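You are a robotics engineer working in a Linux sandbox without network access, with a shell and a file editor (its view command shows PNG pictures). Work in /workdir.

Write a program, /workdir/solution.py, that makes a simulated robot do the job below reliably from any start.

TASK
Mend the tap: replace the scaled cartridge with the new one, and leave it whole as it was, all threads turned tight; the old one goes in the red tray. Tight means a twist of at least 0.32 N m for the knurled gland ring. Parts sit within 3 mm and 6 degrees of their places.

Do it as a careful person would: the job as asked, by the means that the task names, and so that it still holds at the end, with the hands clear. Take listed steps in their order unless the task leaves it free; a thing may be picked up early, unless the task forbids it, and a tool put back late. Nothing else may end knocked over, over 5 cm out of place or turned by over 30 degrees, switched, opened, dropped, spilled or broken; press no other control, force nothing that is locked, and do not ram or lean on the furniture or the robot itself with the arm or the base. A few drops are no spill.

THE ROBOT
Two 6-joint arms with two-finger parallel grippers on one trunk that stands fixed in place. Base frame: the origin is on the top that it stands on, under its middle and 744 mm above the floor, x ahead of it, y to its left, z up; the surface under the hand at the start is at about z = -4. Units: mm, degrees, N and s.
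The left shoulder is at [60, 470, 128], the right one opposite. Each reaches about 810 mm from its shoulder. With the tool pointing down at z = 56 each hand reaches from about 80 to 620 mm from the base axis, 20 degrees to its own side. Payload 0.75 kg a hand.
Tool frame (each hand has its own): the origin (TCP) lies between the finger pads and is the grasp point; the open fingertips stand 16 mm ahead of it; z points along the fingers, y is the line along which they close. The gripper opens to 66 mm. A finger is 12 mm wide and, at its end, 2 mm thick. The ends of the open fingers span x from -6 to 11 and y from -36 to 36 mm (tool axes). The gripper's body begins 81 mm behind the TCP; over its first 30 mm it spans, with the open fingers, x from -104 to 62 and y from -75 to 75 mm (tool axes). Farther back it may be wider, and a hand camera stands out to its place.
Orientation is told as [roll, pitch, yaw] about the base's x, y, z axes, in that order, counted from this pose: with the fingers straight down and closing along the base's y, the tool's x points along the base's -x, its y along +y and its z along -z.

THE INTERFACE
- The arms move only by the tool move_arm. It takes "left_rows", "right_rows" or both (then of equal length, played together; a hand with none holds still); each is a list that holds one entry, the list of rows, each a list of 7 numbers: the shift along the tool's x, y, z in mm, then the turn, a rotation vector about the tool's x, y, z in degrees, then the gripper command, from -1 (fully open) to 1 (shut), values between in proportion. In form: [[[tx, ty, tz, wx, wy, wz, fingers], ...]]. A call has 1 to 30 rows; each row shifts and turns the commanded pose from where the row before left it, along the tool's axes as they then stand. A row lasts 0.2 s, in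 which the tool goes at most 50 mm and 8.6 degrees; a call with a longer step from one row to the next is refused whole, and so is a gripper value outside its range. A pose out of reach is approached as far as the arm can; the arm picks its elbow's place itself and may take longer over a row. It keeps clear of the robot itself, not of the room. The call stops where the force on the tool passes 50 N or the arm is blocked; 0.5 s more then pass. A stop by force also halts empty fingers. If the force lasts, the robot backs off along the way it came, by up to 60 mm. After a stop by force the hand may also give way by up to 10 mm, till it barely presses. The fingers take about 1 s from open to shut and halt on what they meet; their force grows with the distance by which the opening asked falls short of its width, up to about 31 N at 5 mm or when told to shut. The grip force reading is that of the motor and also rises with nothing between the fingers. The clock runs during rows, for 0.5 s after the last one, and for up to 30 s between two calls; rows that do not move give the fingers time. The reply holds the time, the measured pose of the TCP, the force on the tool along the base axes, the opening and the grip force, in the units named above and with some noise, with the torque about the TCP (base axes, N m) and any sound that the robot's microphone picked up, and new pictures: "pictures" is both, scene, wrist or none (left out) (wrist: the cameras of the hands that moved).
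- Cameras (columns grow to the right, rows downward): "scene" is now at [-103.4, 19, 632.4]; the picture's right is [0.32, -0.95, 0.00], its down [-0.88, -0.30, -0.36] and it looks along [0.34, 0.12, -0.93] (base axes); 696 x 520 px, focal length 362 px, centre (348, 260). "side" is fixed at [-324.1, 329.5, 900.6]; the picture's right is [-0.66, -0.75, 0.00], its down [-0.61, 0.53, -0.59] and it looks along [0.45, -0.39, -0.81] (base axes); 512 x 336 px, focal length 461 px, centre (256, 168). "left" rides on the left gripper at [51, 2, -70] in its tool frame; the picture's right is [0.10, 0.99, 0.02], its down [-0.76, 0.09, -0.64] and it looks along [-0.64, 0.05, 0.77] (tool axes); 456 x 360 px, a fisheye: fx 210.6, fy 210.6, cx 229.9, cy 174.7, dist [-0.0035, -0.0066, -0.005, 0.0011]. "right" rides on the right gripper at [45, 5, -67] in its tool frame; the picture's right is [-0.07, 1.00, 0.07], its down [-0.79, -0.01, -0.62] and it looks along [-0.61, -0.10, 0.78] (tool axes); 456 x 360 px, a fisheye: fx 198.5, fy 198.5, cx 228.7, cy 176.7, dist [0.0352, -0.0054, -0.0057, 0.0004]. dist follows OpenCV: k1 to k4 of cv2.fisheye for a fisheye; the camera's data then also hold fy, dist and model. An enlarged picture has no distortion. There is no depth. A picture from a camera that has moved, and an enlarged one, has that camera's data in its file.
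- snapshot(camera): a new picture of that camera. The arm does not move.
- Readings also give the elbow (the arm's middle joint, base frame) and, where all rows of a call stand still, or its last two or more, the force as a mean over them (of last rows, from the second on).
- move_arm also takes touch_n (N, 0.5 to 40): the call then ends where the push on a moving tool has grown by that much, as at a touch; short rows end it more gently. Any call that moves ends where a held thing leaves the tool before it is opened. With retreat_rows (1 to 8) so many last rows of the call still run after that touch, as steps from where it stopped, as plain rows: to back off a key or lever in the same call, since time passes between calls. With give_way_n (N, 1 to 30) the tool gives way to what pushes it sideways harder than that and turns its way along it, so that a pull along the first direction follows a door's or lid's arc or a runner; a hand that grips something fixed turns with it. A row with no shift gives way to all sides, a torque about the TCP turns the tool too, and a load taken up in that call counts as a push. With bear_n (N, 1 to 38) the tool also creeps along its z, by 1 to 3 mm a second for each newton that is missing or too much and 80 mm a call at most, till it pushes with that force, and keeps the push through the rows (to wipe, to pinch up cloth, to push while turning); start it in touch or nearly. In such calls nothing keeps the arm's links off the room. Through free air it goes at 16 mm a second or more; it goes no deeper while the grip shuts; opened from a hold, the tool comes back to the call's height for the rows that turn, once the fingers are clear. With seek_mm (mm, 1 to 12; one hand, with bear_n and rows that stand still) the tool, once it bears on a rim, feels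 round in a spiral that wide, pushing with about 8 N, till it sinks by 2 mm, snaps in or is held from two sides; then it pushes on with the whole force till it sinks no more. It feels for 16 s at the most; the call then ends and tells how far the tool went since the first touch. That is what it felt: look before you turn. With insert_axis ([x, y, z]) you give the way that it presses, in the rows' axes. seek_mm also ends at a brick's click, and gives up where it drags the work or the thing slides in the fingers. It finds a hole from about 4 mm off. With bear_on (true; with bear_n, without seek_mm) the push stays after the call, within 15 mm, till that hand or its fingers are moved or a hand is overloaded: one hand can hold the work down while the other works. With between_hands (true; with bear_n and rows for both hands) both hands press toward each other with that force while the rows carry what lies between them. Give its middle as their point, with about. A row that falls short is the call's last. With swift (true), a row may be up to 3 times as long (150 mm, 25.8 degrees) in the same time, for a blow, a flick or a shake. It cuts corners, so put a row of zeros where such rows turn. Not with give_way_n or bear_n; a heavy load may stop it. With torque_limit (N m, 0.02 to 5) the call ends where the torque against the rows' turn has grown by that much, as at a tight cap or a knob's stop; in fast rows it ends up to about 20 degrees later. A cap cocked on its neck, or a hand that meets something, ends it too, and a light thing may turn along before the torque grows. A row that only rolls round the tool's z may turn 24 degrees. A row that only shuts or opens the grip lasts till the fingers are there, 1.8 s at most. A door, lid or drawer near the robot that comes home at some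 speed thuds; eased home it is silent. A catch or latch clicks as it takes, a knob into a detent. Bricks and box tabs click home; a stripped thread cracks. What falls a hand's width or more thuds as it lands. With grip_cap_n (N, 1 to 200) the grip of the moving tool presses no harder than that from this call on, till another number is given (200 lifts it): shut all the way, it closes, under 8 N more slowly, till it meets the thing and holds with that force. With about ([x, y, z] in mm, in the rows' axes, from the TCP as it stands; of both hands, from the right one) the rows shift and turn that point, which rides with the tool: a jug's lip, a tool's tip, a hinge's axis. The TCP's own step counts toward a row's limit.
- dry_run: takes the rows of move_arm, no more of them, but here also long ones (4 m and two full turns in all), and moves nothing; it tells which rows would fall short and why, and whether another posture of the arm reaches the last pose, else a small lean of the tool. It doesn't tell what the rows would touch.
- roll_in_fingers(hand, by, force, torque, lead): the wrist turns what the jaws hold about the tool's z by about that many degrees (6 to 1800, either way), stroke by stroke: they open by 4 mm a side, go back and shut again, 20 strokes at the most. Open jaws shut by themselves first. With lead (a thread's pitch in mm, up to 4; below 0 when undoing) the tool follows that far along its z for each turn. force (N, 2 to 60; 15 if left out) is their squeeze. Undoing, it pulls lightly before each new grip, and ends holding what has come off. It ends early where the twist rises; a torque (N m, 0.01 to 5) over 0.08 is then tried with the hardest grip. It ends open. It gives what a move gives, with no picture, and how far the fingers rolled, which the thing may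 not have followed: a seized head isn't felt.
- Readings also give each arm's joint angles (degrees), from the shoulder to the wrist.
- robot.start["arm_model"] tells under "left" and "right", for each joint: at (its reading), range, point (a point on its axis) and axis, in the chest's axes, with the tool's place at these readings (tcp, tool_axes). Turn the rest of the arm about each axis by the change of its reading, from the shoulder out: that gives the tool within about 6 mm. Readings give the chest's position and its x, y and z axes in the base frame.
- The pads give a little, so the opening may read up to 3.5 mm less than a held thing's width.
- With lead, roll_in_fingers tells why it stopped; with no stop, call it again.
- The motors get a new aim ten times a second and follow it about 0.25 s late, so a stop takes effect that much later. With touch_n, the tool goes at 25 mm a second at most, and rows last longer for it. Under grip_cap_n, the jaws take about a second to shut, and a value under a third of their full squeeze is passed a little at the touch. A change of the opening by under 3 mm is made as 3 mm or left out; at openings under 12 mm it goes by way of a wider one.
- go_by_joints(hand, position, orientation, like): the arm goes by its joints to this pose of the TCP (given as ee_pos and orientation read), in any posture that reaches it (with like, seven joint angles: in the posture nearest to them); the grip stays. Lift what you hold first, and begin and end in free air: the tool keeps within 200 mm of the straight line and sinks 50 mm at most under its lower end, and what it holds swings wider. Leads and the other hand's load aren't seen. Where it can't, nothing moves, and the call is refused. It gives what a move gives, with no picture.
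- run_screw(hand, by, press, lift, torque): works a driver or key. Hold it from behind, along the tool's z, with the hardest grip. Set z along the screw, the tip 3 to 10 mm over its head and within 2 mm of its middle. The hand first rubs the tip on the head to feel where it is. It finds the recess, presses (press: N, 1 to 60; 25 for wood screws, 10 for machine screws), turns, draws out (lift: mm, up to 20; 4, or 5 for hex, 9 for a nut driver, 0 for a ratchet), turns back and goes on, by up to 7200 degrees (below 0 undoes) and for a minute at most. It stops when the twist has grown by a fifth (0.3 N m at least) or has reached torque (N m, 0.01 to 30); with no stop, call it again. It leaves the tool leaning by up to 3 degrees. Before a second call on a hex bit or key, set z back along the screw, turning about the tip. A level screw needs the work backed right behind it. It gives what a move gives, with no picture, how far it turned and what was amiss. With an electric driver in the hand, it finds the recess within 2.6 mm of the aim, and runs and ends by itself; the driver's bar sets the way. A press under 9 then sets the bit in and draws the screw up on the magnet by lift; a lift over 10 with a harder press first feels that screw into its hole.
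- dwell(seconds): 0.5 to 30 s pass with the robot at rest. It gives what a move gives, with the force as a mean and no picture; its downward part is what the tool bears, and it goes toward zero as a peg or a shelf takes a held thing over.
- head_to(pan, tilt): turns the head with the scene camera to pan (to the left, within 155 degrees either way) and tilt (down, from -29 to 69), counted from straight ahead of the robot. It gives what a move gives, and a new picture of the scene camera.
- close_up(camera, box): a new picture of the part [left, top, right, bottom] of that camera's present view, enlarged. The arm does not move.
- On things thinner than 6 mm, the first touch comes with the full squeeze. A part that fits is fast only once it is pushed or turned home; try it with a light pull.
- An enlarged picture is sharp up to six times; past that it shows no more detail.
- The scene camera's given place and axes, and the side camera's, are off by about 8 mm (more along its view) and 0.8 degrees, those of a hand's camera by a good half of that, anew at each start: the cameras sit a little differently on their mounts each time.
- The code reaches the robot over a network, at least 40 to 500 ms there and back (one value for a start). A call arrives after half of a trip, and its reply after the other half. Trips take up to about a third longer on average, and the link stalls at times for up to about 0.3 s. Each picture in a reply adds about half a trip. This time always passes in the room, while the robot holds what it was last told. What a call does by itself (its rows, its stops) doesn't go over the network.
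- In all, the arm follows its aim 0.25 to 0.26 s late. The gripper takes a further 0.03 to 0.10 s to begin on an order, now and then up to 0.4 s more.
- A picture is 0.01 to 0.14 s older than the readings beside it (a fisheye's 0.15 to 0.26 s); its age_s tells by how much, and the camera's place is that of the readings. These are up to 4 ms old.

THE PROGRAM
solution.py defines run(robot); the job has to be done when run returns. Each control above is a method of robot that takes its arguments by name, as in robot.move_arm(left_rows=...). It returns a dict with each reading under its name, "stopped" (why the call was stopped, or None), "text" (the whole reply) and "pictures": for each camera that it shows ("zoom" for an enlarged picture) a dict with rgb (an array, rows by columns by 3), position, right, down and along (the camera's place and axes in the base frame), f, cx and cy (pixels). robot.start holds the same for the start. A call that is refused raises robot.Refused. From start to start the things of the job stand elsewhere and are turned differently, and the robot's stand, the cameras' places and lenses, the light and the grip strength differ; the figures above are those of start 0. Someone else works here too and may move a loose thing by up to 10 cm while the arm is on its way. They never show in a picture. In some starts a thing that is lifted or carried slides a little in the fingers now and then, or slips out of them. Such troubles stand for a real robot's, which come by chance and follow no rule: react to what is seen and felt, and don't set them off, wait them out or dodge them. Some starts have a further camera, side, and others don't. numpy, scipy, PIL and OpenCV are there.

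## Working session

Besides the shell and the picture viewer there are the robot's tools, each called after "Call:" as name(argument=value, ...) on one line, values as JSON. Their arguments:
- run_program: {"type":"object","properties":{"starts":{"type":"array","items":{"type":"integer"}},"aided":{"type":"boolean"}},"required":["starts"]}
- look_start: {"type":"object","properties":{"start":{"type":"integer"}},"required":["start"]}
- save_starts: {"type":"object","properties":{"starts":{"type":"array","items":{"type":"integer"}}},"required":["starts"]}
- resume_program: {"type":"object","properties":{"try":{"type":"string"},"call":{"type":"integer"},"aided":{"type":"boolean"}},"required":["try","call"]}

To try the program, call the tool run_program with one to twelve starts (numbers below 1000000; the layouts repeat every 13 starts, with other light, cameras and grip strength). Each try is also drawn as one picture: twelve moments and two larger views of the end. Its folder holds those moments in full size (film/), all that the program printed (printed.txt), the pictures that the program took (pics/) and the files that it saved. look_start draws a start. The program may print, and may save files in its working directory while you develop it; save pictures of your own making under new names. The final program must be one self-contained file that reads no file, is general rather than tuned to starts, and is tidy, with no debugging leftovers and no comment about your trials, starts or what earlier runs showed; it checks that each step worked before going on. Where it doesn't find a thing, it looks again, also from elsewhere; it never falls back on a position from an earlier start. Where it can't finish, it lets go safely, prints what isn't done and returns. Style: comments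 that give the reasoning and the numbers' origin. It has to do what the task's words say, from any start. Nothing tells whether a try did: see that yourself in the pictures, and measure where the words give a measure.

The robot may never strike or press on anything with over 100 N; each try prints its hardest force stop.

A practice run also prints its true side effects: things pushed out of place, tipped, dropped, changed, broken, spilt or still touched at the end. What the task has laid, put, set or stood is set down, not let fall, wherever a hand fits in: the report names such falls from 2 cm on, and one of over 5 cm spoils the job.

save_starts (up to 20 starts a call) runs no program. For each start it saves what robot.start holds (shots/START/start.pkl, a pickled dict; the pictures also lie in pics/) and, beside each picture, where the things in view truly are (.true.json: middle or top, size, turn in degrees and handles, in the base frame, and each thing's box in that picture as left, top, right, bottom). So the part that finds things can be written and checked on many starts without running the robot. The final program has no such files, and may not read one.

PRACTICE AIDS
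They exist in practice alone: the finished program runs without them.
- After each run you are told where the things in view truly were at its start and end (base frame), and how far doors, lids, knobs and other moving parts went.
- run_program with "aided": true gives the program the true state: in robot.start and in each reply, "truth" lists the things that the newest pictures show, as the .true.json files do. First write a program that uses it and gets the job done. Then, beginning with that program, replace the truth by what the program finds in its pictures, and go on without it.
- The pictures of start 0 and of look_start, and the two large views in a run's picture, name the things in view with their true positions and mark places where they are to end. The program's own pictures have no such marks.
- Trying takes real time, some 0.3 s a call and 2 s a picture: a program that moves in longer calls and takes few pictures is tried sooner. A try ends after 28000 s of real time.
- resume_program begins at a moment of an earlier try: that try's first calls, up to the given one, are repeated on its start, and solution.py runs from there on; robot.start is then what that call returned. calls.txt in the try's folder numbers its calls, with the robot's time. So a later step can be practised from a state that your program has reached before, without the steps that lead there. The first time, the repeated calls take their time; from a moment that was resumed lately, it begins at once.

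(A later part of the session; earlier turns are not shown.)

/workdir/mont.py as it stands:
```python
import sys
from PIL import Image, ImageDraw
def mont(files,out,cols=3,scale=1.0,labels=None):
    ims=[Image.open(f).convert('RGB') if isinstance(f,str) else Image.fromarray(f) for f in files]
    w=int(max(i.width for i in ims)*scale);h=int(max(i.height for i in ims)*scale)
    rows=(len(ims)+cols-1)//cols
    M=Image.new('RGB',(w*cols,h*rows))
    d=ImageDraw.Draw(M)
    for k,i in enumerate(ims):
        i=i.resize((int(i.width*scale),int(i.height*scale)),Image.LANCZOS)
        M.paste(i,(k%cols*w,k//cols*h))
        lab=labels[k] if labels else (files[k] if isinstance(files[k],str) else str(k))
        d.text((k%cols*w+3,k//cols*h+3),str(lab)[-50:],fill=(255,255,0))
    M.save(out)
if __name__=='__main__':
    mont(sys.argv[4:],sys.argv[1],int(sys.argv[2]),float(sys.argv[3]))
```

```bash
cd /workdir && sed -n 250,480p src/60_hands.py
```

```text
            self.arm.line(raised(self.arm.tool, way), 12)

    def rest(self, arm):
        """Parks an arm high and ahead of its shoulder, where it hides nothing."""
        side = np.sign(arm.shoulder[1])
        goal = tool_down([276, side * 391, 330], -side * 20)
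        if length(goal[:3, 3] - arm.tool[:3, 3]) > 30:
            self.rise()
            arm.go_to(goal)

    def has_room(self, tool, part):
        """Whether the hand, open for a part, keeps 5 mm or more off the pillar, the spout and the head's motor."""
        top = (RIM if part.lies else KNOB_EDGE)[1] + 5  # the tap is empty while a cartridge lies about
        pieces = [(BODY, 38)]
        if not self.at_tap(tool):
            fingers = [np.linspace(*ends, 20) for solid in finger_solids(min(part.width + PLAY, OPENING))
                       for ends in itertools.combinations(solid, 2)]
            pieces.append((np.vstack(fingers), 27))
        for points, radius in pieces:
            x, y, z = carry(inverse(self.survey.tap) @ tool, points).T / self.survey.scale
            if (((np.hypot(x, y) < radius) & (z < top)) | ((abs(x - 50) < 54) & (abs(y) < 16) & (z < 93))).any():
                return False
        x, y, z = carry(tool, BODY).T
        return not ((np.hypot(x, y) < 35) & (z < 135)).any()  # that motor stands on the origin

    def is_crowded(self, tool, part):
        """Whether a finger, open for a part, would come down on another one; 15 mm cover its thickness."""
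        pads = carry(tool, np.outer([-0.5, 0.5], [0, part.width + PLAY, 0]))
        middles = [(carry(other.frame, UP * other.height / 2), other.radius) for other in self.parts
                   if other is not part and other.frame is not None and not self.at_tap(other.frame)]
        return any(length((pads - middle)[:, :2]).min() < radius + 15 for middle, radius in middles)

    def overreach(self, tool):
        """Ranks a pose by how many centimetres the hand reaches beyond the block.

        The leaflet stands there, between the arms and leaning back, so that
        of two poses far beyond the block the one farther out is better.
        """
        x, y, z = carry(tool, BODY).T
        beyond = max(((x - 0.4 * (z - self.survey.table)).max() - self.survey.tap[0, 3] - BLOCK_Y[1]) // 10, 1)
        return beyond, -abs(y.mean()) * (beyond > 6)

    def way_over(self, part, places, grips, rolls=ROLLS):
        """The first place and grip with which the working hand can have a part at rest, or None.

        Gives the frame of the ground under the part, the grip and the route to travelling height over it.
        """
        arm = self.arm
        for place, grip in ((place, grip) for place in places for grip in grips):
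            tools = [pose(place, turn(UP * (bearing(place - arm.shoulder) - roll))) @ inverse(grip) for roll in rolls]
            for tool in sorted(tools, key=lambda tool: (self.is_crowded(tool, part), self.overreach(tool))):
                if self.has_room(tool, part):
                    way = self.survey.table + TRAVEL - tool[2, 3]
                    postures = [arm.posture_for(raised(tool, way * share)) for share in (1, 0.5, -0.05)]
                    route = all(posture is not None for posture in postures) and arm.clear_route(*postures)
                    if route:
                        return tool @ grip, grip, route
        return None

    def holds_on(self, part, leans):
        """The place, grips and rolls with which a loose part might be taken."""
        ground = part.frame @ inverse(part.attitude)
        if not part.lies:
            return [ground[:3, 3]], [grip_on(part, lean) for lean in leans], ROLLS
        # It is round, so the hand may also lean sideways, and face either way along it.
        sideways = [part.toppled @ pose(axes=turn(UP * angle)) @ inverse(part.toppled) for angle in (0, 15, -15)]
        grips = [grip_on(part, *way) @ side for side in sideways for lean in leans for way in ((lean, 180), (-lean, 0))]
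        grips.sort(key=lambda grip: self.overreach(ground @ inverse(grip)))
        return [ground[:3, 3]], grips, [bearing(ground[:3, 3] - self.arm.shoulder) - bearing(ground[:3, 0])]

    def can_take(self, arm, part, leans):
        self.use(arm)
        return self.way_over(part, *self.holds_on(part, leans)) is not None

    def go_over(self, part, places, grips, rolls=ROLLS):
        way = self.way_over(part, places, grips, rolls)
        if way is None:
            raise Trouble(f"the {self.arm.side} hand finds no way for {part.name}")
        frame, grip, route = way
        self.arm.swing(route)
        return frame, grip

    # Handling

    def close_on(self, part, grip):
        """Shuts the fingers on a part, allowing for how far the hand has come to rest off its aim."""
        self.arm.fingers(0)
        off = carry(inverse(self.arm.tool @ grip), part.frame[:3, 3])
        self.held, self.grip = part, grip @ pose(off * [1, 0, 1])
        if not self.still_held():
            raise Trouble(f"the fingers missed {part.name}")

    def let_go(self, gap=14):
        """Takes the strain off the arm, lest it spring, and opens the fingers."""
        part, self.held = self.held, None
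        self.arm.line(self.arm.tool, load=0)
        self.arm.fingers(max(part.width, self.arm.width) + gap)

    def grasp_in_tap(self, part, rolls=ROLLS):
        """Takes hold of a part in the tap; gives the tool's pose for the part at its seat."""
        arm = self.nearest_arm(self.seat(part))
        self.use(arm)
        arm.fingers(OPENING)
        frame, grip = self.go_over(part, [self.seat(part)], [grip_on(part, 0)], rolls)
        self.survey.sight(arm.side)
        frame[:3, 3] = self.seat(part)
        if part.is_cartridge:  # little of it shows, so the fingertips feel for its flange
            arm.fingers(part.width + 8)
            arm.come_down(raised(frame, 25) @ inverse(grip), [1.5, 1.5, 7])
            height = arm.push(raised(frame, -1) @ inverse(grip), 6, 2.5)
        else:
            height = self.see_in_tap(part)
        part.frame = raised(frame, max(height, 0))
        arm.come_down(part.frame @ inverse(grip), GRASP)
        self.close_on(part, grip)
        return frame @ inverse(self.grip)

    def tips_at(self, part, height):
        """The upright tool's pose over a part in the tap, with the fingertips that high over the table."""
        return pose(self.survey.tap[:3, 3] + UP * (height - part.hold), part.frame[:3, :3]) @ inverse(grip_on(part, 0))

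    def press_flange(self, most):
        """Eases the grip on a cartridge and presses on its flange; gives how far that is over its seat."""
        goal = self.tips_at(self.held, FLANGE * self.survey.scale + 1)  # the tips touch 1 mm ahead of their outline
        self.let_go(3)
        height = self.arm.push(goal, most, 2.5)
        self.arm.line(self.arm.tool, load=0)
        return height

    def feel_in(self, seated, height, slack):
        """Lowers the held part lightly to `height` over its seat; wiggles it if it stops over `slack` short."""
        for way in (None, *seated[:3, :2].T):
            if way is not None:
                self.arm.rock(way * 6)
            if self.height() < height or self.arm.push(raised(seated, height), 6) < slack:
                return
        if self.height() > height + 7:
            raise Trouble(f"{self.held.name} does not find its way in")

    def lift_off(self, seated, height):
        """Draws the held part straight up till it is `height` over its seat, and then clear."""
        if self.height() < height and self.arm.push(raised(seated, height), 30, 2.5) > 3:
            raise Trouble(f"{self.held.name} does not come off")
        self.rise()
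        self.see_held()

    def pick_up(self, part, leans):
        """Takes a loose part, looking at it anew on the way down."""
        arm = self.arm
        arm.fingers(part.width + PLAY)
        part.frame, grip = (frame @ part.attitude for frame in self.go_over(part, *self.holds_on(part, leans)))
        for height, slack in ((80 - part.hold * (not part.lies), 12), (32, 5)):
            arm.line(raised(part.frame @ inverse(grip), height), 15)
            self.see_loose(part, slack)
        if part.lies:
            arm.fingers(part.width + 8)  # then they are no wider than its flange
        arm.come_down(part.frame @ inverse(grip), GRASP)
        self.see_loose(part, 4)
        self.close_on(part, grip)
        arm.line(raised(arm.tool, 12), 4)
        self.see_held()
        self.rise()

    def set_down(self, places, colour=None, rolls=ROLLS):
        """Stands the held part at the first of these places that the hand can get to; held across, it is laid."""
        arm, part = self.arm, self.held
        attitude = part.toppled if self.grip[2, 2] > -0.5 else np.eye(4)
        ground, grip = self.go_over(part, places, [self.grip @ inverse(attitude)], rolls)
        if not self.on_block(ground[:3, 3]):
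            self.check_ground(ground[:3, 3], colour)
        arm.line(raised(ground @ inverse(grip), 20), 15)
        self.see_held()
        goal = ground @ attitude @ inverse(self.grip)
        arm.line(raised(goal, 5), 5)
        if arm.push(raised(goal, -7 - part.hold), 5) < 0.5:
            raise Trouble(f"there is nothing under {part.name}")
        part.frame = ground @ attitude
        self.let_go()
        self.rise()

    def stand_up(self, part):
        """Stands up a cartridge if it has toppled.

        The hand takes it leaning 32 degrees one way and sets it down leaning
        50 the other way, from behind, where there is nothing; thus its body
        stays 30 mm over the table both times. Where there is no room to lean
        the cartridge is first laid elsewhere.
        """
        for _ in range(3):
            if not part.lies:
                return
            if not self.held:
                near, leans = self.nearest_arm(part.frame[:3, 3]), (32, 0, 20, -20)
                self.use(near if self.can_take(near, part, leans) else self.other_arm(near))
                self.pick_up(part, leans)
            from_behind = -np.sign(self.arm.shoulder[1]) * np.array([90, 70, 110])
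            self.set_down(self.parking(self.arm), rolls=from_behind)
        raise Trouble(f"{part.name} has toppled")

    def meeting_places(self):
        """Where both hands reach: that is little more than the middle line, where the block usually is."""
        for side in (-38, 38):
            spots = self.survey.on_tap(grid(range(60, 101, 10), [side], [BLOCK_TOP]))
            yield from sorted(spots[abs(spots[:, 1]) < 70], key=lambda spot: abs(spot[1]))
        yield from self.free_spots(self.arms.values(), 530)

    def fetch(self, part, arm):
        """Gets a loose or held part into that hand; the other one passes it on if need be."""
        if not self.held:
            if not self.can_take(arm, part, LEANS):
                self.stand_up(part)
                self.use(self.other_arm(arm))
            self.pick_up(part, LEANS)
        if self.arm is not arm:
            self.set_down(self.meeting_places())
            self.use(arm)
            self.pick_up(part, LEANS)

    def offer(self, height, rolls=ROLLS):
        """Brings the held part onto the tap's axis, `height` over its seat; gives the tool's pose at the seat."""
        frame, _ = self.go_over(self.held, [self.seat(self.held)], [self.grip], rolls)
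        self.survey.sight(self.arm.side)
        self.see_held()
        frame[:3, 3] = self.seat(self.held)
        self.held.frame, over = frame, raised(frame, height * self.survey.scale)
        self.arm.line(raised(over @ inverse(self.grip), 7), 8)
        self.see_held()
        self.arm.settle(over @ inverse(self.grip), [0.6, 0.6, 2])
        return frame @ inverse(self.grip)
```

```bash
cd /workdir && cat src/70_job.py
```

```text
# ---------------------------------------------------------------- the job

STROKE = 150.0  # the wrist rolls from this angle to its negative; its ends are at 175
THREAD = 7.5  # how far the ring rises till it is off its thread
TIGHT = 0.55  # N m as read: the 0.32 asked for, the wrist's friction of up to 0.1 and a margin
FRICTION = 12.0  # N that the joints' friction may add to the reading as the hand rises
TRIES = 8  # for each step


class Job(Hands):
    """The steps. Each can begin anew from whatever a failed try has left."""

    def look_round(self):
        """Finds the tap, and gauges each arm by views of it from postures that differ as much as room allows."""
        survey = self.survey
        for arm in self.arms.values():
            self.rest(arm)
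            arm.by_joints(arm.command, arm.motors)
        survey.find_tap()
        near = self.nearest_arm(survey.tap[:3, 3])
        # Views as distance short of the tap, height, roll and lean.
        for arm, views in ((self.other_arm(near), [(60, 220, 0, -20), (110, 200, 70, 0)]),
                           (near, [(0, 230, 60, 0), (0, 185, -70, 0), (0, 180, 60, 0)])):
            self.use(arm)
            heading = bearing(survey.tap[:3, 3] - arm.shoulder)
            tap_seen, fingers_seen = False, survey.sight_fingers(arm, 0.95)
            for back, height, roll, lean in views:
                place = survey.on_tap(UP * height) - circle(back, 0, [heading])[0]
                posture = arm.posture_for(tool_down(place, heading - roll, lean))
                route = posture is not None and arm.clear_route(posture)
                if route:
                    arm.swing(route)
                    fingers_seen = fingers_seen or survey.sight_fingers(arm, 0.9)
                    tap_seen |= survey.sight(arm.side, with_knob=True, rough=True)
            # Against something dark a part of the fingers' outline is lost; at a pinch that will do.
            if not (tap_seen and (fingers_seen or survey.sight_fingers(arm, 0.7))):
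                raise Trouble(f"the {arm.side} hand's camera does not make out the tap and the fingers")
        self.parts = self.knob, self.ring, self.old, self.new = parts_at(survey.scale)
        for part in (self.knob, self.ring, self.old):
            part.frame = pose(self.seat(part))

    def is_off(self, part):
        """Whether a part stands somewhere off the tap."""
        left_in_tap = part.frame is not None and self.at_tap(part.frame)
        return not left_in_tap and self.find(part)

    def take_off(self, part, release):
        """Frees a part from the tap by calling `release`, and parks it on the table."""
        spots = self.parking(self.nearest_arm(self.seat(part)))
        if not self.held:
            if self.is_off(part):
                return
            release()
        self.set_down(spots)

    def pull_knob(self):
        self.take_off(self.knob, lambda: self.lift_off(self.grasp_in_tap(self.knob), 18))

    def undo_ring(self):
        self.take_off(self.ring, self.unscrew)

    def on_axis(self, height):
        """The tool as it is rolled, on the tap's axis, with the held part `height` over its seat."""
        tool = self.arm.tool
        return pose([*self.survey.tap[:2, 3], tool[2, 3] + height - self.height()], tool[:3, :3])

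    def regrip_ring(self, roll):
        """Lets go, winds the wrist back to `roll` and takes the ring at the height that it has reached."""
        self.see_held()
        self.ring.frame[:3, 3] = self.seat(self.ring) + UP * max(self.height(), 0)
        self.let_go()
        self.arm.roll_to(roll, 22)
        grip = grip_on(self.ring, 0)
        self.arm.settle(self.ring.frame @ inverse(grip), GRASP)
        self.close_on(self.ring, grip)

    def ring_lifts(self):
        """Whether the held ring follows a light pull by 3 mm; on its thread it gives 1.5 at the most."""
        arm, tool = self.arm, self.arm.tool
        for most in (8, 14):
            if arm.push(raised(tool, 6), most, 2) < 3:
                return True
            if arm.force[2] < -FRICTION - 2:
                break
        arm.line(tool, load=0)
        return False

    def unscrew(self):
        """Turns the ring till a light pull lifts it; that takes about four turns."""
        self.grasp_in_tap(self.ring, [STROKE])
        for _ in range(11):
            if self.height() > THREAD / 2 and self.ring_lifts():
                return self.lift_off(self.on_axis(0), 27)
            # A tight ring gives within these slow degrees; one that still binds is taken anew, not forced.
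            self.arm.roll_to(STROKE - 20, 5)
            if self.arm.torque[2] > -TIGHT:
                self.arm.roll_to(-STROKE, 20, torque_limit=0.5)
            self.regrip_ring(STROKE)
        raise Trouble("the gland ring does not come free")

    def draw_old(self):
        """Works the old cartridge up till its seal is free, 22 mm over its seat.

        The seal may hold as hard as the pads do, so a plain pull could slip
        off. Rocked, it walks out; but under a hard pull the pads walk up its
        neck too, and then go down for a new grip while the seal holds it.
        """
        seated = self.grasp_in_tap(self.old)
        arm, old = self.arm, self.old
        gripped_at, lead, strained = self.height(), 6, False
        for _ in range(40):
            before = self.height()
            if before > 26:
                return self.lift_off(raised(seated, arm.tool[2, 3] - seated[2, 3] - before), 38)
            if strained and gripped_at + 7 < before < 18:
                gripped_at, strained = self.press_flange(3), False
                old.frame[2, 3] = self.seat(old)[2] + gripped_at
                self.close_on(old, self.grip)
                continue
            arm.line(raised(seated, arm.tool[2, 3] - seated[2, 3] + lead), 2, load=0)
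            strained |= arm.force[2] < -FRICTION - 6
            if self.height() < before + 2:
                arm.rock(old.frame[:3, 0] * 9)
            if self.height() < before + 2:
                lead = min(lead + 2, 14)
        raise Trouble("the old cartridge does not come loose")

    def bin_old(self):
        spot, filled = self.see_tray()
        if not filled:
            if not (self.held or self.is_off(self.old)):
                self.draw_old()
            self.fetch(self.old, self.nearest_arm(spot))
            self.set_down([spot], RED)
            self.check_tray()

    def check_tray(self):
        if not self.see_tray()[1]:
            raise Trouble("the old cartridge is not in the tray")

    def bring(self, part, height, rolls=ROLLS):
        """Gets a part onto the tap's axis, held; gives the tool's pose for the part at its seat."""
        if not (self.held or self.is_off(part)):
            return self.grasp_in_tap(part, rolls)
        self.stand_up(part)
        self.fetch(part, self.nearest_arm(self.seat(part)))
        if part is self.ring and length(self.grip[:2, 2]) > 0.14:  # 8 degrees aslant, the wrist cannot turn it
            self.set_down(self.parking(self.arm))
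            self.pick_up(part, [0])
        return self.offer(height, rolls)

    def insert_new(self):
        """Pushes the new cartridge home, no harder than its seal needs.

        The pads may slide down its neck, so the fingertips feel for the last of the way.
        """
        seated = self.bring(self.new, 34)
        self.feel_in(seated, 19, 3)  # its body meets the rim 25 mm over the seat, its seal at 22
        if self.height() > 2 and self.arm.push(raised(seated, 2), 70, 2.5) > 18:
            raise Trouble("the new cartridge sticks at the rim")
        if self.press_flange(70) > 1.5:  # half of what the task allows
            raise Trouble("the new cartridge does not go home")
        self.arm.fingers(self.new.width + PLAY)
        self.rise()

    def tighten(self):
        """Turns on in small steps; whether the twist then reaches its mark."""
        twists = [0.0]
        while len(twists) < 25 and twists[-1] < TIGHT:
            self.arm.send([self.arm.command @ pose(axes=turn(UP * 3))])
            twists.append(self.arm.torque[2])
        # Pads that slip short of the mark have still done enough if they keep up 0.44 N m.
        return twists[-1] >= TIGHT or np.median(twists[-9:]) > 0.44

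    def screw_ring(self):
        """Runs the ring down in strokes till it turns stiffly (it runs free at under 0.2 N m), then tightens it."""
        self.bring(self.ring, 30, [-STROKE])
        for _ in range(12):
            if self.height() > THREAD - 2:  # a light push helps the thread to catch
                self.arm.push(self.on_axis(2), 6)
            self.arm.roll_to(STROKE, 10, torque_limit=0.2)
            stiff = self.arm.stopped or self.arm.torque[2] > 0.25
            self.regrip_ring(-STROKE)
            if stiff and self.tighten():
                break
        else:
            raise Trouble("the gland ring does not come tight")
        self.see_held()
        height, self.held = self.height(), None
        self.arm.fingers(OPENING)  # with the twist still on: easing the wrist first could turn the ring back
        self.rise()
        if height > 2.5:  # the task allows 3 mm
            self.unscrew()
            raise Trouble("the gland ring binds short of its seat")

    def push_knob(self):
        """Slides the knob onto the stem and presses on its top, since the pads would slip, till it snaps."""
        seated = self.bring(self.knob, 19)
        arm, knob = self.arm, self.knob
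        self.feel_in(seated, 0, 7)
        self.let_go()
        top = self.tips_at(knob, knob.seat + knob.height)
        arm.line(raised(top, 16), 8)
        if "snap" not in arm.last_sound:
            arm.fingers(8)
            arm.settle(raised(top, 7), [2, 2, 3])
            arm.push(raised(top, -5), 60, 2.5)
        self.rise()
        if "snap" not in arm.last_sound:
            raise Trouble("the knob does not snap home")

    def recover(self):
        """Gets the working hand up and clear. A part that is well into the tap is left there."""
        part = self.held
        if part and not self.still_held():
            part.frame = None
            self.let_go()
        elif part and self.at_tap(self.arm.tool) and self.height() < 10:
            self.let_go()
        self.rise()

    def withdraw(self):
        if self.held:
            self.set_down(self.parking(self.arm))
        self.rest(self.arm)


STEPS = [("find the tap", Job.look_round),
         ("take the knob off", Job.pull_knob),
         ("take the gland ring off", Job.undo_ring),
         ("put the old cartridge in the red tray", Job.bin_old),
         ("fit the new cartridge", Job.insert_new),
         ("screw the gland ring tight", Job.screw_ring),
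         ("press the knob on", Job.push_knob),
         ("leave the old cartridge in the red tray", Job.check_tray)]


def succeeds(robot, job, step):
    """Does a step, beginning it anew after any trouble; whether it worked in the end."""
    for _ in range(TRIES):
        try:
            step(job)
            return True
        except (Trouble, robot.Refused) as trouble:
            print("Trouble:", trouble)
            with contextlib.suppress(Trouble, robot.Refused):
                job.recover()
    return False


def run(robot):
    job = Job(robot)
    undone = list(itertools.dropwhile(lambda step: succeeds(robot, job, step[1]), STEPS))
    if not succeeds(robot, job, Job.withdraw):
        undone.append(("get the hands clear", None))
    print("Not done: " + "; ".join(name for name, _ in undone) if undone else "The tap is mended.")
```

```bash
cd /workdir && cat src/40_arm.py; cat dev.py; cat x8.py
```

```text
# ---------------------------------------------------------------- an arm

JOINTS = [0, 1, 3, 4, 5, 6]  # the third of the seven readings is no joint
OPENING, UPPER_ARM = 66.0, 300.0
DRAWN_IN = [-15, 105, 0, 90]  # the middle joints with the hand upright, 280 mm out and 230 mm high
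HARDEST = 45.0  # N as read; the robot stops itself at 50
STIFFNESS = np.array([0.75, 4.6, 4.0, 0.18, 0.65, 0.18])  # N m per degree that a motor trails


class Arm:
    """Moves one hand to true poses.

    The true joint angles are the motors' plus `offsets`, which the survey
    finds. Friction lets each motor trail its command by up to a degree; these
    lags are learnt for both directions and added to the commands.
    """

    def __init__(self, robot, side):
        self.robot, self.side = robot, side
        model, chest = robot.start["arm_model"][side], np.array(robot.start["chest position"])
        # The left arm's readings are mirrored; counted this way, both arms are alike.
        self.signs = np.array([-1, 1, 1, -1, 1, -1]) if side == "left" else np.ones(6)
        self.at = np.array(model["at"])[JOINTS] * self.signs
        self.ranges = np.array(model["range"])[JOINTS]
        self.points = np.array(model["point"])[JOINTS] + chest
        self.axes = unit(np.array(model["axis"])[JOINTS]) * self.signs[:, None]
        self.tool_at = pose(model["tcp"] + chest,
                            Rotation.from_matrix(np.array(model["tool_axes"]).T).as_matrix())
        self.shoulder = self.points[1]
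        self.offsets = np.zeros(6)
        # First values of the lags in degrees, as measured in free air: with gravity, and against the motion.
        self.sag = np.array([0, -0.9, 0, 0, -0.2, 0])
        self.friction = np.array([0.1, 0.85, 0.4, 0.14, 0.25, 0.25])
        self.grip, self.last_sound = -1.0, ""
        self.note(robot.start)
        self.command = self.read
        self.lens = robot.start["pictures"][side]
        self.told_mount = inverse(self.read) @ told_frame(self.lens)
        self.mount = self.told_mount

    def chain(self, angles):
        """The tool's pose at these joint angles, and its change per degree of each."""
        frame, points, axes = np.eye(4), [], []
        for point, axis, angle in zip(self.points, self.axes, angles - self.at):
            points.append(carry(frame, point))
            axes.append(frame[:3, :3] @ axis)
            spin = turn(axis * angle)
            frame = frame @ pose(point - spin @ point, spin)
        tool = frame @ self.tool_at
        return tool, np.hstack([np.radians(np.cross(axes, tool[:3, 3] - points)), axes]).T

    def solve(self, goal, angles):
        """Joint angles near `angles` that give the pose, or None."""
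        for _ in range(40):
            tool, rates = self.chain(angles)
            miss = np.r_[goal[:3, 3] - tool[:3, 3], turn_vector(goal @ inverse(tool))]
            if abs(miss).max() < 1e-3:
                return angles
            step = np.linalg.lstsq(rates, miss, rcond=1e-4)[0]
            angles = angles + step * min(1, 25 / abs(step).max())
        return None

    def motors_for(self, goal, near):
        angles = self.solve(goal, near + self.offsets)
        if angles is None:
            raise Trouble(f"the {self.side} hand cannot reach {goal[:3, 3].round()}")
        return angles - self.offsets

    @property
    def tool(self):
        return self.chain(self.motors + self.offsets)[0]

    def note(self, reply):
        """Takes in this arm's readings from a reply."""
        def reading(name):
            return np.array(reply[f"{self.side}_{name}"], float)

        axes = Rotation.from_euler("xyz", reading("orientation"), degrees=True).as_matrix()
        self.read = pose(reading("ee_pos"), axes @ FINGERS_DOWN)
        told = reading("joint angles")[JOINTS] * self.signs
        solved = self.solve(self.read, told)  # the pose is read more finely than the angles
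        self.motors = told if solved is None else solved
        self.force, self.torque = reading("force"), reading("ft_torque")
        self.width = float(reading("gripper_width"))
        self.stopped, self.text = reply["stopped"], reply["text"]
        self.last_sound = "".join(line for line in self.text.splitlines() if "heard" in line) or self.last_sound

    def rows(self, commands):
        steps = [inverse(last) @ command for last, command in zip([self.command, *commands], commands)]
        return {f"{self.side}_rows": [[[*s[:3, 3].tolist(), *turn_vector(s).tolist(), self.grip] for s in steps]]}

    def send(self, commands, **options):
        """Runs through commanded poses, one to a row, till a call is stopped."""
        for first in range(0, len(commands), 30):
            batch = commands[first:first + 30]
            self.note(self.robot.move_arm(**self.rows(batch), **options))
            self.command = batch[-1]
            if self.stopped:
                self.command = self.read
                if "torque_limit" in options and "torque" in self.stopped:
                    return
                raise (Overload if "passed its limit" in self.stopped else Trouble)(self.stopped)
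            if "out of reach" in self.text:
                self.by_joints(self.read, self.motors)
                raise Trouble(f"the {self.side} arm fell short")

    def drive(self, postures, load=None, **options):
        """Runs through motor angles, one posture to a row, leading each joint by its lag.

        `load` is the upward force in N that the tool is to exert; it is given,
        be it 0, whenever the tool touches something.
        """
        extra = self.chain(postures[-1])[1][2] * np.degrees(1e-3) * (load or 0) / STIFFNESS
        ways, commands = np.zeros(6), []
        for last, posture in zip([self.motors, *postures], postures):
            ways = np.clip(ways + (posture - last) / 0.2, -1, 1)
            commands.append(self.chain(posture + self.sag + ways * self.friction + extra)[0])
        # Under a heavy load the last command lies more than one row away.
        self.send(steps_to(self.command, commands[0], 45, 8)[:-1] + commands + commands[-1:], **options)
        if load is None and not self.stopped:
            short = np.clip(postures[-1] - self.motors, -1, 1)
            self.sag = self.sag + 0.25 * short
            self.friction = np.maximum(self.friction + 0.12 * short * ways, 0)

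    def line(self, goal, step=25.0, **options):
        """Goes straight to a true pose, `step` mm to a row at the most."""
        postures = [self.motors]
        for tool in steps_to(self.tool, goal, step, 6):
            postures.append(self.motors_for(tool, postures[-1]))
        self.drive(postures[1:], **options)

    def posture_for(self, goal):
        """Motor angles for a true pose, with the elbow up and clear of the joints' ends; or None."""
        heading = bearing(carry(goal, [0, 0, -200]) - self.shoulder)  # of the wrist
        roll = wrapped(heading + 90 - bearing(goal[:3, 1]))
        angles = self.solve(goal, np.array([heading, 10, 100, 0, 70, roll]))
        if angles is None:
            return None
        motors = wrapped(angles - self.offsets)
        inside = (motors > self.ranges[:, 0] + 5).all() and (motors < self.ranges[:, 1] - 5).all()
        # A straight elbow or wrist cannot be steered, and the room may end just beyond the left arm's stand.
        outboard = UPPER_ARM * np.sin(np.radians(motors[:2])).prod() * (self.side == "left")
        return motors if inside and motors[2] > 32 and motors[4] > 15 and outboard < 125 else None

    def swing(self, route):
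        """Goes from posture to posture by turning all joints evenly, in rows of up to 30 mm and 7 degrees."""
        postures = [self.motors]
        for end in route:
            start = postures[-1]
            tools = [self.chain(angles)[0] for angles in np.linspace(start, end, 9)]
            steps = [inverse(first) @ last for first, last in zip(tools, tools[1:])]
            count = int(8 * max(max(length(s[:3, 3]) / 30, length(turn_vector(s)) / 7) for s in steps)) + 1
            shares = np.r_[0.3, np.arange(1, count), count - 0.3, count] / count  # eased at both ends
            postures += [start + share * (end - start) for share in shares]
        self.drive(postures[1:])

    def can_run(self, postures):
        """Asks the robot whether it would keep clear of itself on the way through these postures."""
        paces = [12, 40, 40, 40, 40, 40]  # degrees to a row; such chords of the swing are 2 mm off its arc
        tools = [self.chain(angles)[0] for last, posture in zip([self.motors, *postures], postures)
                 for angles in np.linspace(last, posture, int((abs(posture - last) / paces).max()) + 2)[1:]]
        return "fall short" not in self.robot.dry_run(**self.rows(tools))["text"]

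    def routes(self, posture):
        """Lists of postures that lead to another one.

        The arm turns at the nearer of the two reaches, short of the leaflet. The
        wrist rolls on the way, or, to get past the head's mast, afterwards or
        first. Failing that, the arm draws in further.
        """
        now = self.motors
        for first, last in ((now, posture), (now, np.r_[posture[:5], now[5]]), (np.r_[now[:5], posture[5]], posture)):
            inner, outer = sorted([first, last],
                                  key=lambda angles: length(self.chain(angles)[0][:2, 3] - self.shoulder[:2]))
            stops = [now, first, np.r_[outer[0], inner[1:]], last, posture]
            yield [stop for before, stop in zip(stops, stops[1:]) if stop is not before]
        yield [np.r_[end[0], DRAWN_IN, end[5]] for end in (now, posture)] + [posture]

    def clear_route(self, posture, *onward):
        return next((route for route in self.routes(posture) if self.can_run([*route, *onward])), None)

    def go_to(self, goal):
        """Swings to a pose in the open. The robot's check cuts corners, so its no is not final."""
        posture = self.posture_for(goal)
        self.swing(self.clear_route(posture) or next(self.routes(posture)))

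    def settle(self, goal, within):
        """Corrects the tool's place till it is `within` so many mm along its axes.

        Each move scatters by about 0.8 mm, so the bounds widen from try to try.
        """
        for ease in np.linspace(1, 2.5, 12):
            if length(carry(inverse(goal), self.tool[:3, 3]) / within) < ease:
                return
            if self.force[2] > 22:  # friction alone reads up to 15 N
                raise Trouble(f"the {self.side} hand has landed on something")
            self.line(goal, 3.0)

    def come_down(self, goal, within):
        """Goes down to a pose. The first aim is high, since a long move may end 6 mm too low."""
        self.line(raised(goal, 6), 8)
        self.settle(goal, within)

    def rock(self, shift):
        """Rocks the tool to and fro, which lets a tight fit creep under a steady push or pull."""
        self.send([pose(shift * way) @ self.command for way in [1, 1, -1, -1] * 2 + [0]])

    def roll_to(self, angle, pace, **options):
        """Turns the wrist alone, `pace` degrees to a row at the most."""
        way = angle - self.motors[5]
        rolls = np.linspace(0, way, int(abs(way) / pace) + 2)[1:]
        self.send([self.command @ pose(axes=turn(UP * roll)) for roll in rolls], **options)

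    def push(self, goal, most, step=1.5):
        """Works the tool up or down to a pose, or till a snap; gives the way left.

        The force asked of the soft joints grows while the tool does not advance,
        up to `most` N. Friction takes a part of that, and the reading caps it.
        """
        way = np.sign(goal[2, 3] - self.tool[2, 3])
        force = 0.0
        with contextlib.suppress(Overload):
            for _ in range(80):
                before = self.tool[2, 3]
                left = (goal[2, 3] - before) * way
                if left < 0.4 or force > most or length(self.force) > HARDEST or "snap" in self.text:
                    break
                self.line(raised(goal, -way * max(left - step, 0)), 2.0, load=way * force)
                gained = (self.tool[2, 3] - before) * way
                force = max(0.0, force + min(3.0, 3.0 * (0.7 * step - gained)))
        return (goal[2, 3] - self.tool[2, 3]) * way

    def by_joints(self, goal, posture):
        """Goes to a pose as the motors read it; afterwards the commanded pose is known."""
        angles = Rotation.from_matrix(goal[:3, :3] @ FINGERS_DOWN).as_euler("xyz", degrees=True)
        readings = np.insert(posture * self.signs, 2, 0)
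        self.note(self.robot.go_by_joints(hand=self.side, position=goal[:3, 3].tolist(),
                                          orientation=angles.tolist(), like=readings.tolist()))
        self.command = self.read if self.stopped else goal

    def fingers(self, opening):
        self.grip = float(np.clip(1 - 2 * opening / OPENING, -1, 1))
        self.send([self.command] * 2)




# ---- DEV ONLY
import pickle, time, traceback, io, zlib, base64
LOG = []
OUT = []
SV = []
JOB = []
BASE = globals().get('BASE', 0)
np.set_printoptions(precision=2, suppress=True, linewidth=200)
def say(*a):
    OUT.append(f"[{len(LOG)-1}] " + " ".join(str(round(float(x), 2)) if isinstance(x, (float, np.floating)) else str(x) for x in a))
def truth():
    for e in LOG[::-1]:
        if e['r'].get('truth'):
            return {t['name']: t for t in e['r']['truth'][::-1]}
    return {}
def saytruth():
    if truth(): say('TRUTH', *[f"{n.split()[0]}:{t.get('centre') or t.get('top')} y{t['yaw']:.0f} t{t.get('tilt')}".replace('.0','') for n, t in truth().items() if n not in ('leaflet','red tray')])
class P(pickle.Pickler):
    def persistent_id(s, o):
        if isinstance(o, Spy): return 'robot'
        if isinstance(o, np.ndarray) and o.size > 50000: return ('a', o.shape)
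        if isinstance(o, type) and globals().get(o.__name__) is o and o.__module__ == Spy.__module__: return ('c', o.__name__)
def freeze():
    b = io.BytesIO(); P(b).dump(JOB[0] if JOB else SV[0]); return zlib.compress(b.getvalue())
def thaw(robot):
    class U(pickle.Unpickler):
        def persistent_load(s, p):
            return robot if p == 'robot' else np.zeros(p[1], np.uint8) if p[0] == 'a' else globals()[p[1]]
    o = U(io.BytesIO(zlib.decompress(base64.b64decode(STATE)))).load()
    if isinstance(o, Survey): SV.append(o)
    else: JOB.append(o); SV.append(o.survey)
    return o
def mark(name=''):
    if SV: LOG[-1]['state'] = freeze()
    if name: say('=====', name); LOG[-1]['step'] = name
class Spy:
    def __init__(s, robot):
        s._r = robot; s.start = robot.start; s.Refused = robot.Refused
        LOG.extend([dict(n='none', k={}, r={'pictures': {}})] * BASE)
        LOG.append(dict(n='start', k={}, r=robot.start))
    def __getattr__(s, n):
        def f(**k):
            try: r = getattr(s._r, n)(**k)
            except s.Refused as e:
                say('REFUSED', n, e); raise
            LOG.append(dict(n=n, k=k, r=r))
            return r
        return f
_note = Arm.note
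def note(s, reply):
    _note(s, reply)
    T = s.tool; e = Rotation.from_matrix(T[:3, :3] @ FINGERS_DOWN).as_euler('xyz', degrees=True)
    ex = [l for l in reply['text'].split('\n') if not l.startswith(('left_', 'right_', 'chest', 'head', 'clock', 'left joints', 'right joints', 'stops so far'))]
    say('   ', s.side[0], 't', reply['clock'], T[:3, 3].round(1), e.round(1), 'F', s.force, 'Tz', s.torque[2], 'w', s.width, reply[s.side + '_grasp_force'], *ex)
Arm.note = note
_send = Arm.send
def send(s, *a, **k):
    o = _send(s, *a, **k)
    if not JOB: mark()
    return o
Arm.send = send
_pinit = Picture.__init__
def pinit(s, data, frame):
    _pinit(s, data, frame); s.index = len(LOG) - 1
    if LOG:
        LOG[-1]['frame'] = frame
        if SV: LOG[-1].update(tap=SV[0].tap, scale=SV[0].scale, tools={k: a.tool for k, a in SV[0].arms.items()}, widths={k: a.width for k, a in SV[0].arms.items()}, told={k: a.told_mount for k, a in SV[0].arms.items()})
Picture.__init__ = pinit
_sinit = Survey.__init__
def sinit(s, *a):
    _sinit(s, *a); SV.append(s)
Survey.__init__ = sinit
_fe = fit_edges
def fit_edges(picture, image, edges_from, frame, *a, **k):
    o = _fe(picture, image, edges_from, frame, *a, **k)
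    d = o[0] @ inverse(frame); who = traceback.extract_stack()[-2].name
    at = [0, 0, 100] if who == 'sight_tap' else [0, 0, 0]
    if who.startswith('sight'): say('   fit', who, 'share', o[2], 'moved', carry(d, at) - at, turn_vector(d))
    LOG[picture.index].setdefault('draw', []).append((picture.pixels(edges_from(o[0])[0], o[0]), o[2]))
    return o
_jf = Hands.fit
def jfit(s, part, guesses, shifts, camera=None):
    frames = [g[0] for g in guesses]; spreads = None if guesses[0][1] in (STANDING, LYING) else guesses[0][1]
    o = _jf(s, part, guesses, shifts, camera); frame = max(frames, key=lambda f: f[:3, 2] @ o[0][:3, 2]) if not spreads else frames[0]
    d = inverse(frame) @ o[0]; key = {'the old cartridge': 'scaled', 'the new cartridge': 'new'}.get(part.name, part.name.split()[-1])
    t = [t for t in LOG[-1]['r'].get('truth') or [] if key in t['name']]
    say('   SEE', traceback.extract_stack()[-2].name[4:], key, 'share', o[1], 'moved', d[:3, 3], turn_vector(d)[:2], 'centre', carry(o[0], UP * part.height / 2).round(1), 'tilt %.1f' % np.degrees(np.arccos(min(1, o[0][2, 2]))), *[(t['centre'], t['tilt']) for t in t])
    LOG[-1]['see'] = (part.name, frame, o[0], o[1], list(spreads or STANDING), s.arm.side)
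    return o
Hands.fit = jfit
_fi = Hands.feel_in
def fi(s, *a):
    n = len(LOG)
    try: _fi(s, *a)
    finally: say('FEEL', s.held.name, s.height(), len(LOG) - n)
Hands.feel_in = fi
_succeeds = succeeds
def succeeds(robot, job, step):
    names = [s.__name__ for _, s in STEPS] + ['withdraw']
    if names.index(step.__name__) < names.index(globals().get('STEP') or names[0]): return True
    def wrapped_step(job):
        mark(step.__name__)
        try: step(job)
        except Trouble as e:
            say('TROUBLE', e, [f.name for f in traceback.extract_tb(e.__traceback__)][1:5]); print(len(LOG) - 1, step.__name__, end=' '); raise
        finally: saytruth()
    return _succeeds(robot, job, wrapped_step)
_jinit = Hands.__init__
def jinit(s, robot):
    if 'STATE' in globals():
        s.__dict__.update(thaw(robot).__dict__); JOB.clear()
        if hasattr(s, 'knob'):
            for k, p in zip(('knob', 'ring', 'old', 'new'), parts_at(s.survey.scale)):
                o = getattr(s, k); p.frame = o.frame; setattr(s, k, p)
                if s.held is o: s.held = p
        s.parts = (s.knob, s.ring, s.old, s.new) if hasattr(s, 'knob') else ()
        for a in s.arms.values(): a.__dict__.setdefault('last_sound', '')
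    else: _jinit(s, robot)
    JOB.append(s)
Hands.__init__ = jinit
TRIES = globals().get('DEVTRIES', 6)
_run = run
def run(robot):
    t0 = time.process_time()
    try: _run(Spy(robot))
    except Exception:
        say(traceback.format_exc()); print(traceback.format_exc().strip().split('\n')[-1][-150:], [l for l in OUT if '=====' in l][-1:])
    finally:
        if SV: say('survey', SV[0].tap[:3, 3], SV[0].scale * 100, *np.split(SV[0].unknowns, [5, 11, 17, 23, 29])[1:])
        say('cpu', time.process_time() - t0)
        open('out.txt', 'w').write('\n'.join(OUT) + '\n'); pickle.dump(LOG, open('log.pkl', 'wb'))
from st import *
from mont import mont
import glob,json
from PIL import Image
def fits(job,pic,place,cam):
    ring=parts_at(job.survey.scale)[1]; job.survey.close_up=lambda *a:pic
    job.hand_in=lambda p:p.black(15)*(cam!='scene')*(ndimage.binary_opening(p.black(1),iterations=8).any())
    steps=np.linspace(-15,15,31)
    return ring,[job.fit(ring,[(f,STANDING if f[2,2]>.5 else LYING)],grid(steps,steps,[0]),cam) for f in ring.rests_at(place)]
if __name__=='__main__':
    L=log('043_start144'); job=thaw(L[178]['state'])
    cases=[(job,L[i]['r']['pictures']['zoom'],L[i]['frame'],np.array([-31,-120,job.survey.table]),L[i]['k']['camera']) for i in (182,188)]
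    L=log('061_start47203'); job=thaw([e for e in L if e.get('step')=='bin_old'][0]['state'])
    for n in (199,207):
        f=f'runs/060_start47203/pics/{n}_zoom.'; d=json.load(open(f+'json')); d['rgb']=np.array(Image.open(f+'png').convert('RGB'))
        a=job.arms['right']
        fr=job.survey.camera('scene',told_frame(d)) if n==199 else job.survey.camera('right',a.solve(tool_down([110,-180,260],80,10),np.array([80,0,90,0,90,0.]))-a.offsets)
        cases.append((job,d,fr,np.array([-45,-202,job.survey.table]),'scene' if n==199 else 'right'))
    ims=[]
    for job,d,fr,place,cam in cases:
        pic=Picture(d,fr); ring,F=fits(job,pic,place,cam)
        print(cam,round(F[0][1],2),' '.join(f'{bearing(f[:3,2]):.0f}:{s:.2f}' for f,s in F[1:] if s>0.33))
        f=max(F,key=lambda x:x[1])[0]; im=d['rgb'].copy(); seen=inverse(f)@fr
        for x,y in pic.pixels(ring.edges(pic,seen,job.hand_in(pic))[0],seen): cv2.circle(im,(int(x),int(y)),1,(255,0,0),-1)
        x,y=pic.pixels(f[:3,3]).astype(int); ims.append(im[max(y-190,0):y+170,max(x-180,0):x+180])
    mont(ims,'tmp/a.png',4,1)
```

```bash
cd /workdir && ls runs | tail -40; cat st.py show.sh; ls runs/043_start144 runs/060_start47203 runs/061_start47203; tail -30 runs/043_start144/calls.txt
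```

```text
057_start222
057_start230
058_start221
058_start223
058_start224
058_start225
058_start226
058_start227
058_start228
058_start229
058_start231
058_start232
058_start233
058_start243
059_start1300
059_start1301
059_start1302
059_start1303
059_start1304
059_start1305
059_start1306
059_start1307
059_start1308
059_start1309
059_start1310
059_start1311
060_start105338
060_start1312
060_start20417
060_start216790
060_start31858
060_start327145
060_start47203
060_start58931
060_start60244
060_start71569
060_start83012
060_start94677
061_start20417
061_start47203
import pickle,io,zlib,numpy as np,core
from core import *
np.set_printoptions(precision=2,suppress=True,linewidth=200)
def thaw(b):
    class U(pickle.Unpickler):
        def persistent_load(s,p): return None if p=='robot' else np.zeros(p[1],np.uint8) if p[0]=='a' else getattr(core,p[1])
    return U(io.BytesIO(zlib.decompress(b))).load()
def log(run):
    import glob
    return pickle.load(open(sorted(glob.glob(f'/workdir/runs/{run}*/log.pkl'))[0] if '/' not in run else run+'/log.pkl','rb'))
#!/bin/bash
# show.sh RUN FROM TO : compact log lines between two call numbers
awk -F'[][]' -v a=$2 -v b=$3 '$2>=a && $2<=b' runs/$1*/out.txt | tr -s ' ' | sed 's/\[ /[/g; s/ t [0-9.]* / /' | cut -c1-${4:-170}
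runs/043_start144:
calls.txt
film
film.png
log.pkl
out.txt
pics
printed.txt
solution.py

runs/060_start47203:
calls.txt
film
film.png
pics
printed.txt
solution.py

runs/061_start47203:
calls.txt
film
film.png
log.pkl
out.txt
pics
printed.txt
solution.py
323 488.2 s move_arm
324 488.3 s close_up
325 488.5 s close_up
326 488.7 s close_up
327 488.8 s close_up
328 489.0 s close_up
329 493.3 s move_arm
330 497.5 s move_arm
331 497.6 s close_up
332 497.7 s close_up
333 497.9 s close_up
334 498.0 s close_up
335 498.2 s close_up
336 498.4 s close_up
337 498.5 s close_up
338 502.9 s move_arm
339 504.5 s move_arm
340 504.6 s dry_run
341 511.2 s move_arm
342 513.0 s move_arm
343 513.1 s close_up
344 513.6 s close_up
345 516.5 s move_arm
346 517.9 s move_arm
347 519.5 s move_arm
348 520.5 s move_arm
349 522.3 s move_arm
350 524.5 s move_arm
351 531.1 s move_arm
352 532.9 s move_arm
```

```bash
cd /workdir && ./show.sh 043_start144 168 192 200; rm -f tmp/a.png; python3 x8.py; grep -n "=====" runs/061_start47203/out.txt; sed -n 185,210p runs/060_start47203/calls.txt; cat runs/060_start47203/printed.txt
```

```text
[168] r [108.5 -120.6 127.6] [-0.3 -0.5 -128.1] F [-0.6 -0.1 -10. ] Tz -0.04 w 45.1 33.0
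[169] r [109.3 -122.6 127.8] [0.2 -0.7 -128. ] F [0.7 3.5 -6.2] Tz -0.01 w 45.1 32.7
[170] r [109.5 -121.3 128.7] [0. -0.5 -128. ] F [1.5 0.8 -6.5] Tz -0.03 w 45.1 32.6
[171] r [108.4 -121.4 128.5] [-0.2 -0.6 -128. ] F [-0.8 -0.1 -9. ] Tz -0.01 w 45.1 32.7
[172] r [109. -120.6 130. ] [-0.3 -0.5 -128. ] F [-1.3 -0.9 -9.6] Tz -0.05 w 45.1 33.1
[173] r [109.8 -120.7 175.2] [0.2 -0.9 -128.3] F [-0.2 -0.5 -10.6] Tz 0.02 w 45.1 32.1
[174] SEE held ring share 0.86 moved [-0.34 -0.07 -0.82] [-0.25 -0.59] centre [109.5 -121.1 163.2] tilt 1.5 ([106.0, -121.0, 162.0], 1)
[176] r [37.2 -133.5 176.9] [1.1 0.1 163.4] F [-0.1 1.1 1.1] Tz 0.02 w 0.0 22.5 heard: thud stopped in row 12 (right hand): the held thing left the tool; the commanded pose is now the measured one
[176] TROUBLE stopped in row 12 (right hand): the held thing left the tool; the commanded pose is now the measured one ['undo_ring', 'take_off', 'set_down', 'go_over']
[176] TRUTH scaled:[107, -121, 92] y-99 t0 blue:[26, -235, 4] y-63 t0 knurled:[-31, -120, 15] y84 t90 new:[67, -342, 23] y-125 t0
[177] r [37.5 -133.5 176.9] [1.1 0.2 163.4] F [-0.7 2.8 -5.2] Tz -0.01 w 0.0 22.2
[178] r [37.5 -133.5 176.9] [1.1 0.2 163.4] F [-0.9 1.3 1.4] Tz -0.03 w 59.5 0.1
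[178] ===== undo_ring
[179] r [276.3 -394.1 336.6] [0.9 -1.5 20. ] F [5.5 3.7 3.2] Tz -0.08 w 59.5 0.1
[182] SEE loose ring share 0.14 moved [11.65 -15.23 -0.04] [0.03 -0.11] centre [-14.7 -125.6 2.8] tilt 0.1 ([-31.0, -120.0, 15.0], 90)
[183] SEE loose ring share 0.07 moved [-14.62 7.49 0.12] [0.01 -0.03] centre [-59.7 195.6 2.9] tilt 0.0 ([-31.0, -120.0, 15.0], 90)
[184] SEE loose ring share 0.15 moved [6.46 1.61 0.18] [-0.05 -0.03] centre [-42.3 324.1 3. ] tilt 0.1 ([-31.0, -120.0, 15.0], 90)
[185] r [111.7 -183. 262.7] [-0. 9.6 80. ] F [0.2 -3.1 2.5] Tz 0.04 w 59.5 0.0
[187] SEE loose ring share 0.13 moved [-15.24 -2.68 -0.46] [-0.28 -0.13] centre [22.6 -34. 2.3] tilt 0.3 ([-31.0, -120.0, 15.0], 90)
[188] SEE loose ring share 0.13 moved [8.64 -15.81 0.32] [-0.03 0.04] centre [-37.6 -110.8 3.1] tilt 0.0 ([-31.0, -120.0, 15.0], 90)
[189] SEE loose ring share 0.2 moved [-7.92 -14.79 0.14] [-0.12 0.04] centre [78.6 -348. 2.9] tilt 0.1 ([-31.0, -120.0, 15.0], 90)
[190] r [274.7 -393.5 330.4] [0.9 -0.1 20. ] F [7.6 3.9 7.3] Tz -0.01 w 59.5 0.1
[191] l [111.1 179.3 255.7] [-0.4 10. -80.2] F [-1.5 10.8 -4.9] Tz -0.04 w 65.9 0.1
scene 0.15 -4:0.39
right 0.25 175:0.36 -29:0.36 -5:0.67 -5:0.69
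scene 0.17 -53:0.52
right 0.13 -61:0.36 -52:0.66 127:0.37
3:[0] ===== look_round
24:[28] ===== pull_knob
61:[68] ===== undo_ring
161:[171] ===== bin_old
239:[257] ===== insert_new
291:[310] ===== screw_ring
379:[401] ===== push_knob
435:[459] ===== check_tray
438:[462] ===== withdraw
185 285.5 s move_arm
186 286.7 s move_arm
187 286.9 s dry_run
188 293.5 s move_arm
189 295.6 s move_arm
190 295.7 s close_up
191 296.2 s close_up
192 299.2 s move_arm
193 300.9 s move_arm
194 302.1 s move_arm
195 303.6 s move_arm
196 304.6 s move_arm
197 306.9 s move_arm
198 309.2 s move_arm
199 309.3 s dry_run
200 316.0 s move_arm
201 317.9 s move_arm
202 318.0 s close_up
203 318.3 s close_up
204 318.6 s close_up
205 318.9 s close_up
206 319.2 s close_up
207 319.5 s dry_run
208 323.7 s move_arm
209 323.9 s close_up
210 324.1 s close_up
Trouble: stopped in row 11 (right hand): the held thing left the tool; the commanded pose is now the measured one
Trouble: the fingers missed the gland ring
Trouble: the fingers missed the gland ring
Trouble: the fingers missed the gland ring
Trouble: the fingers missed the gland ring
Trouble: the fingers missed the gland ring
Trouble: the fingers missed the gland ring
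Trouble: the fingers missed the gland ring
Not done: take the gland ring off; put the old cartridge in the red tray; fit the new cartridge; screw the gland ring tight; press the knob on; leave the old cartridge in the red tray
```

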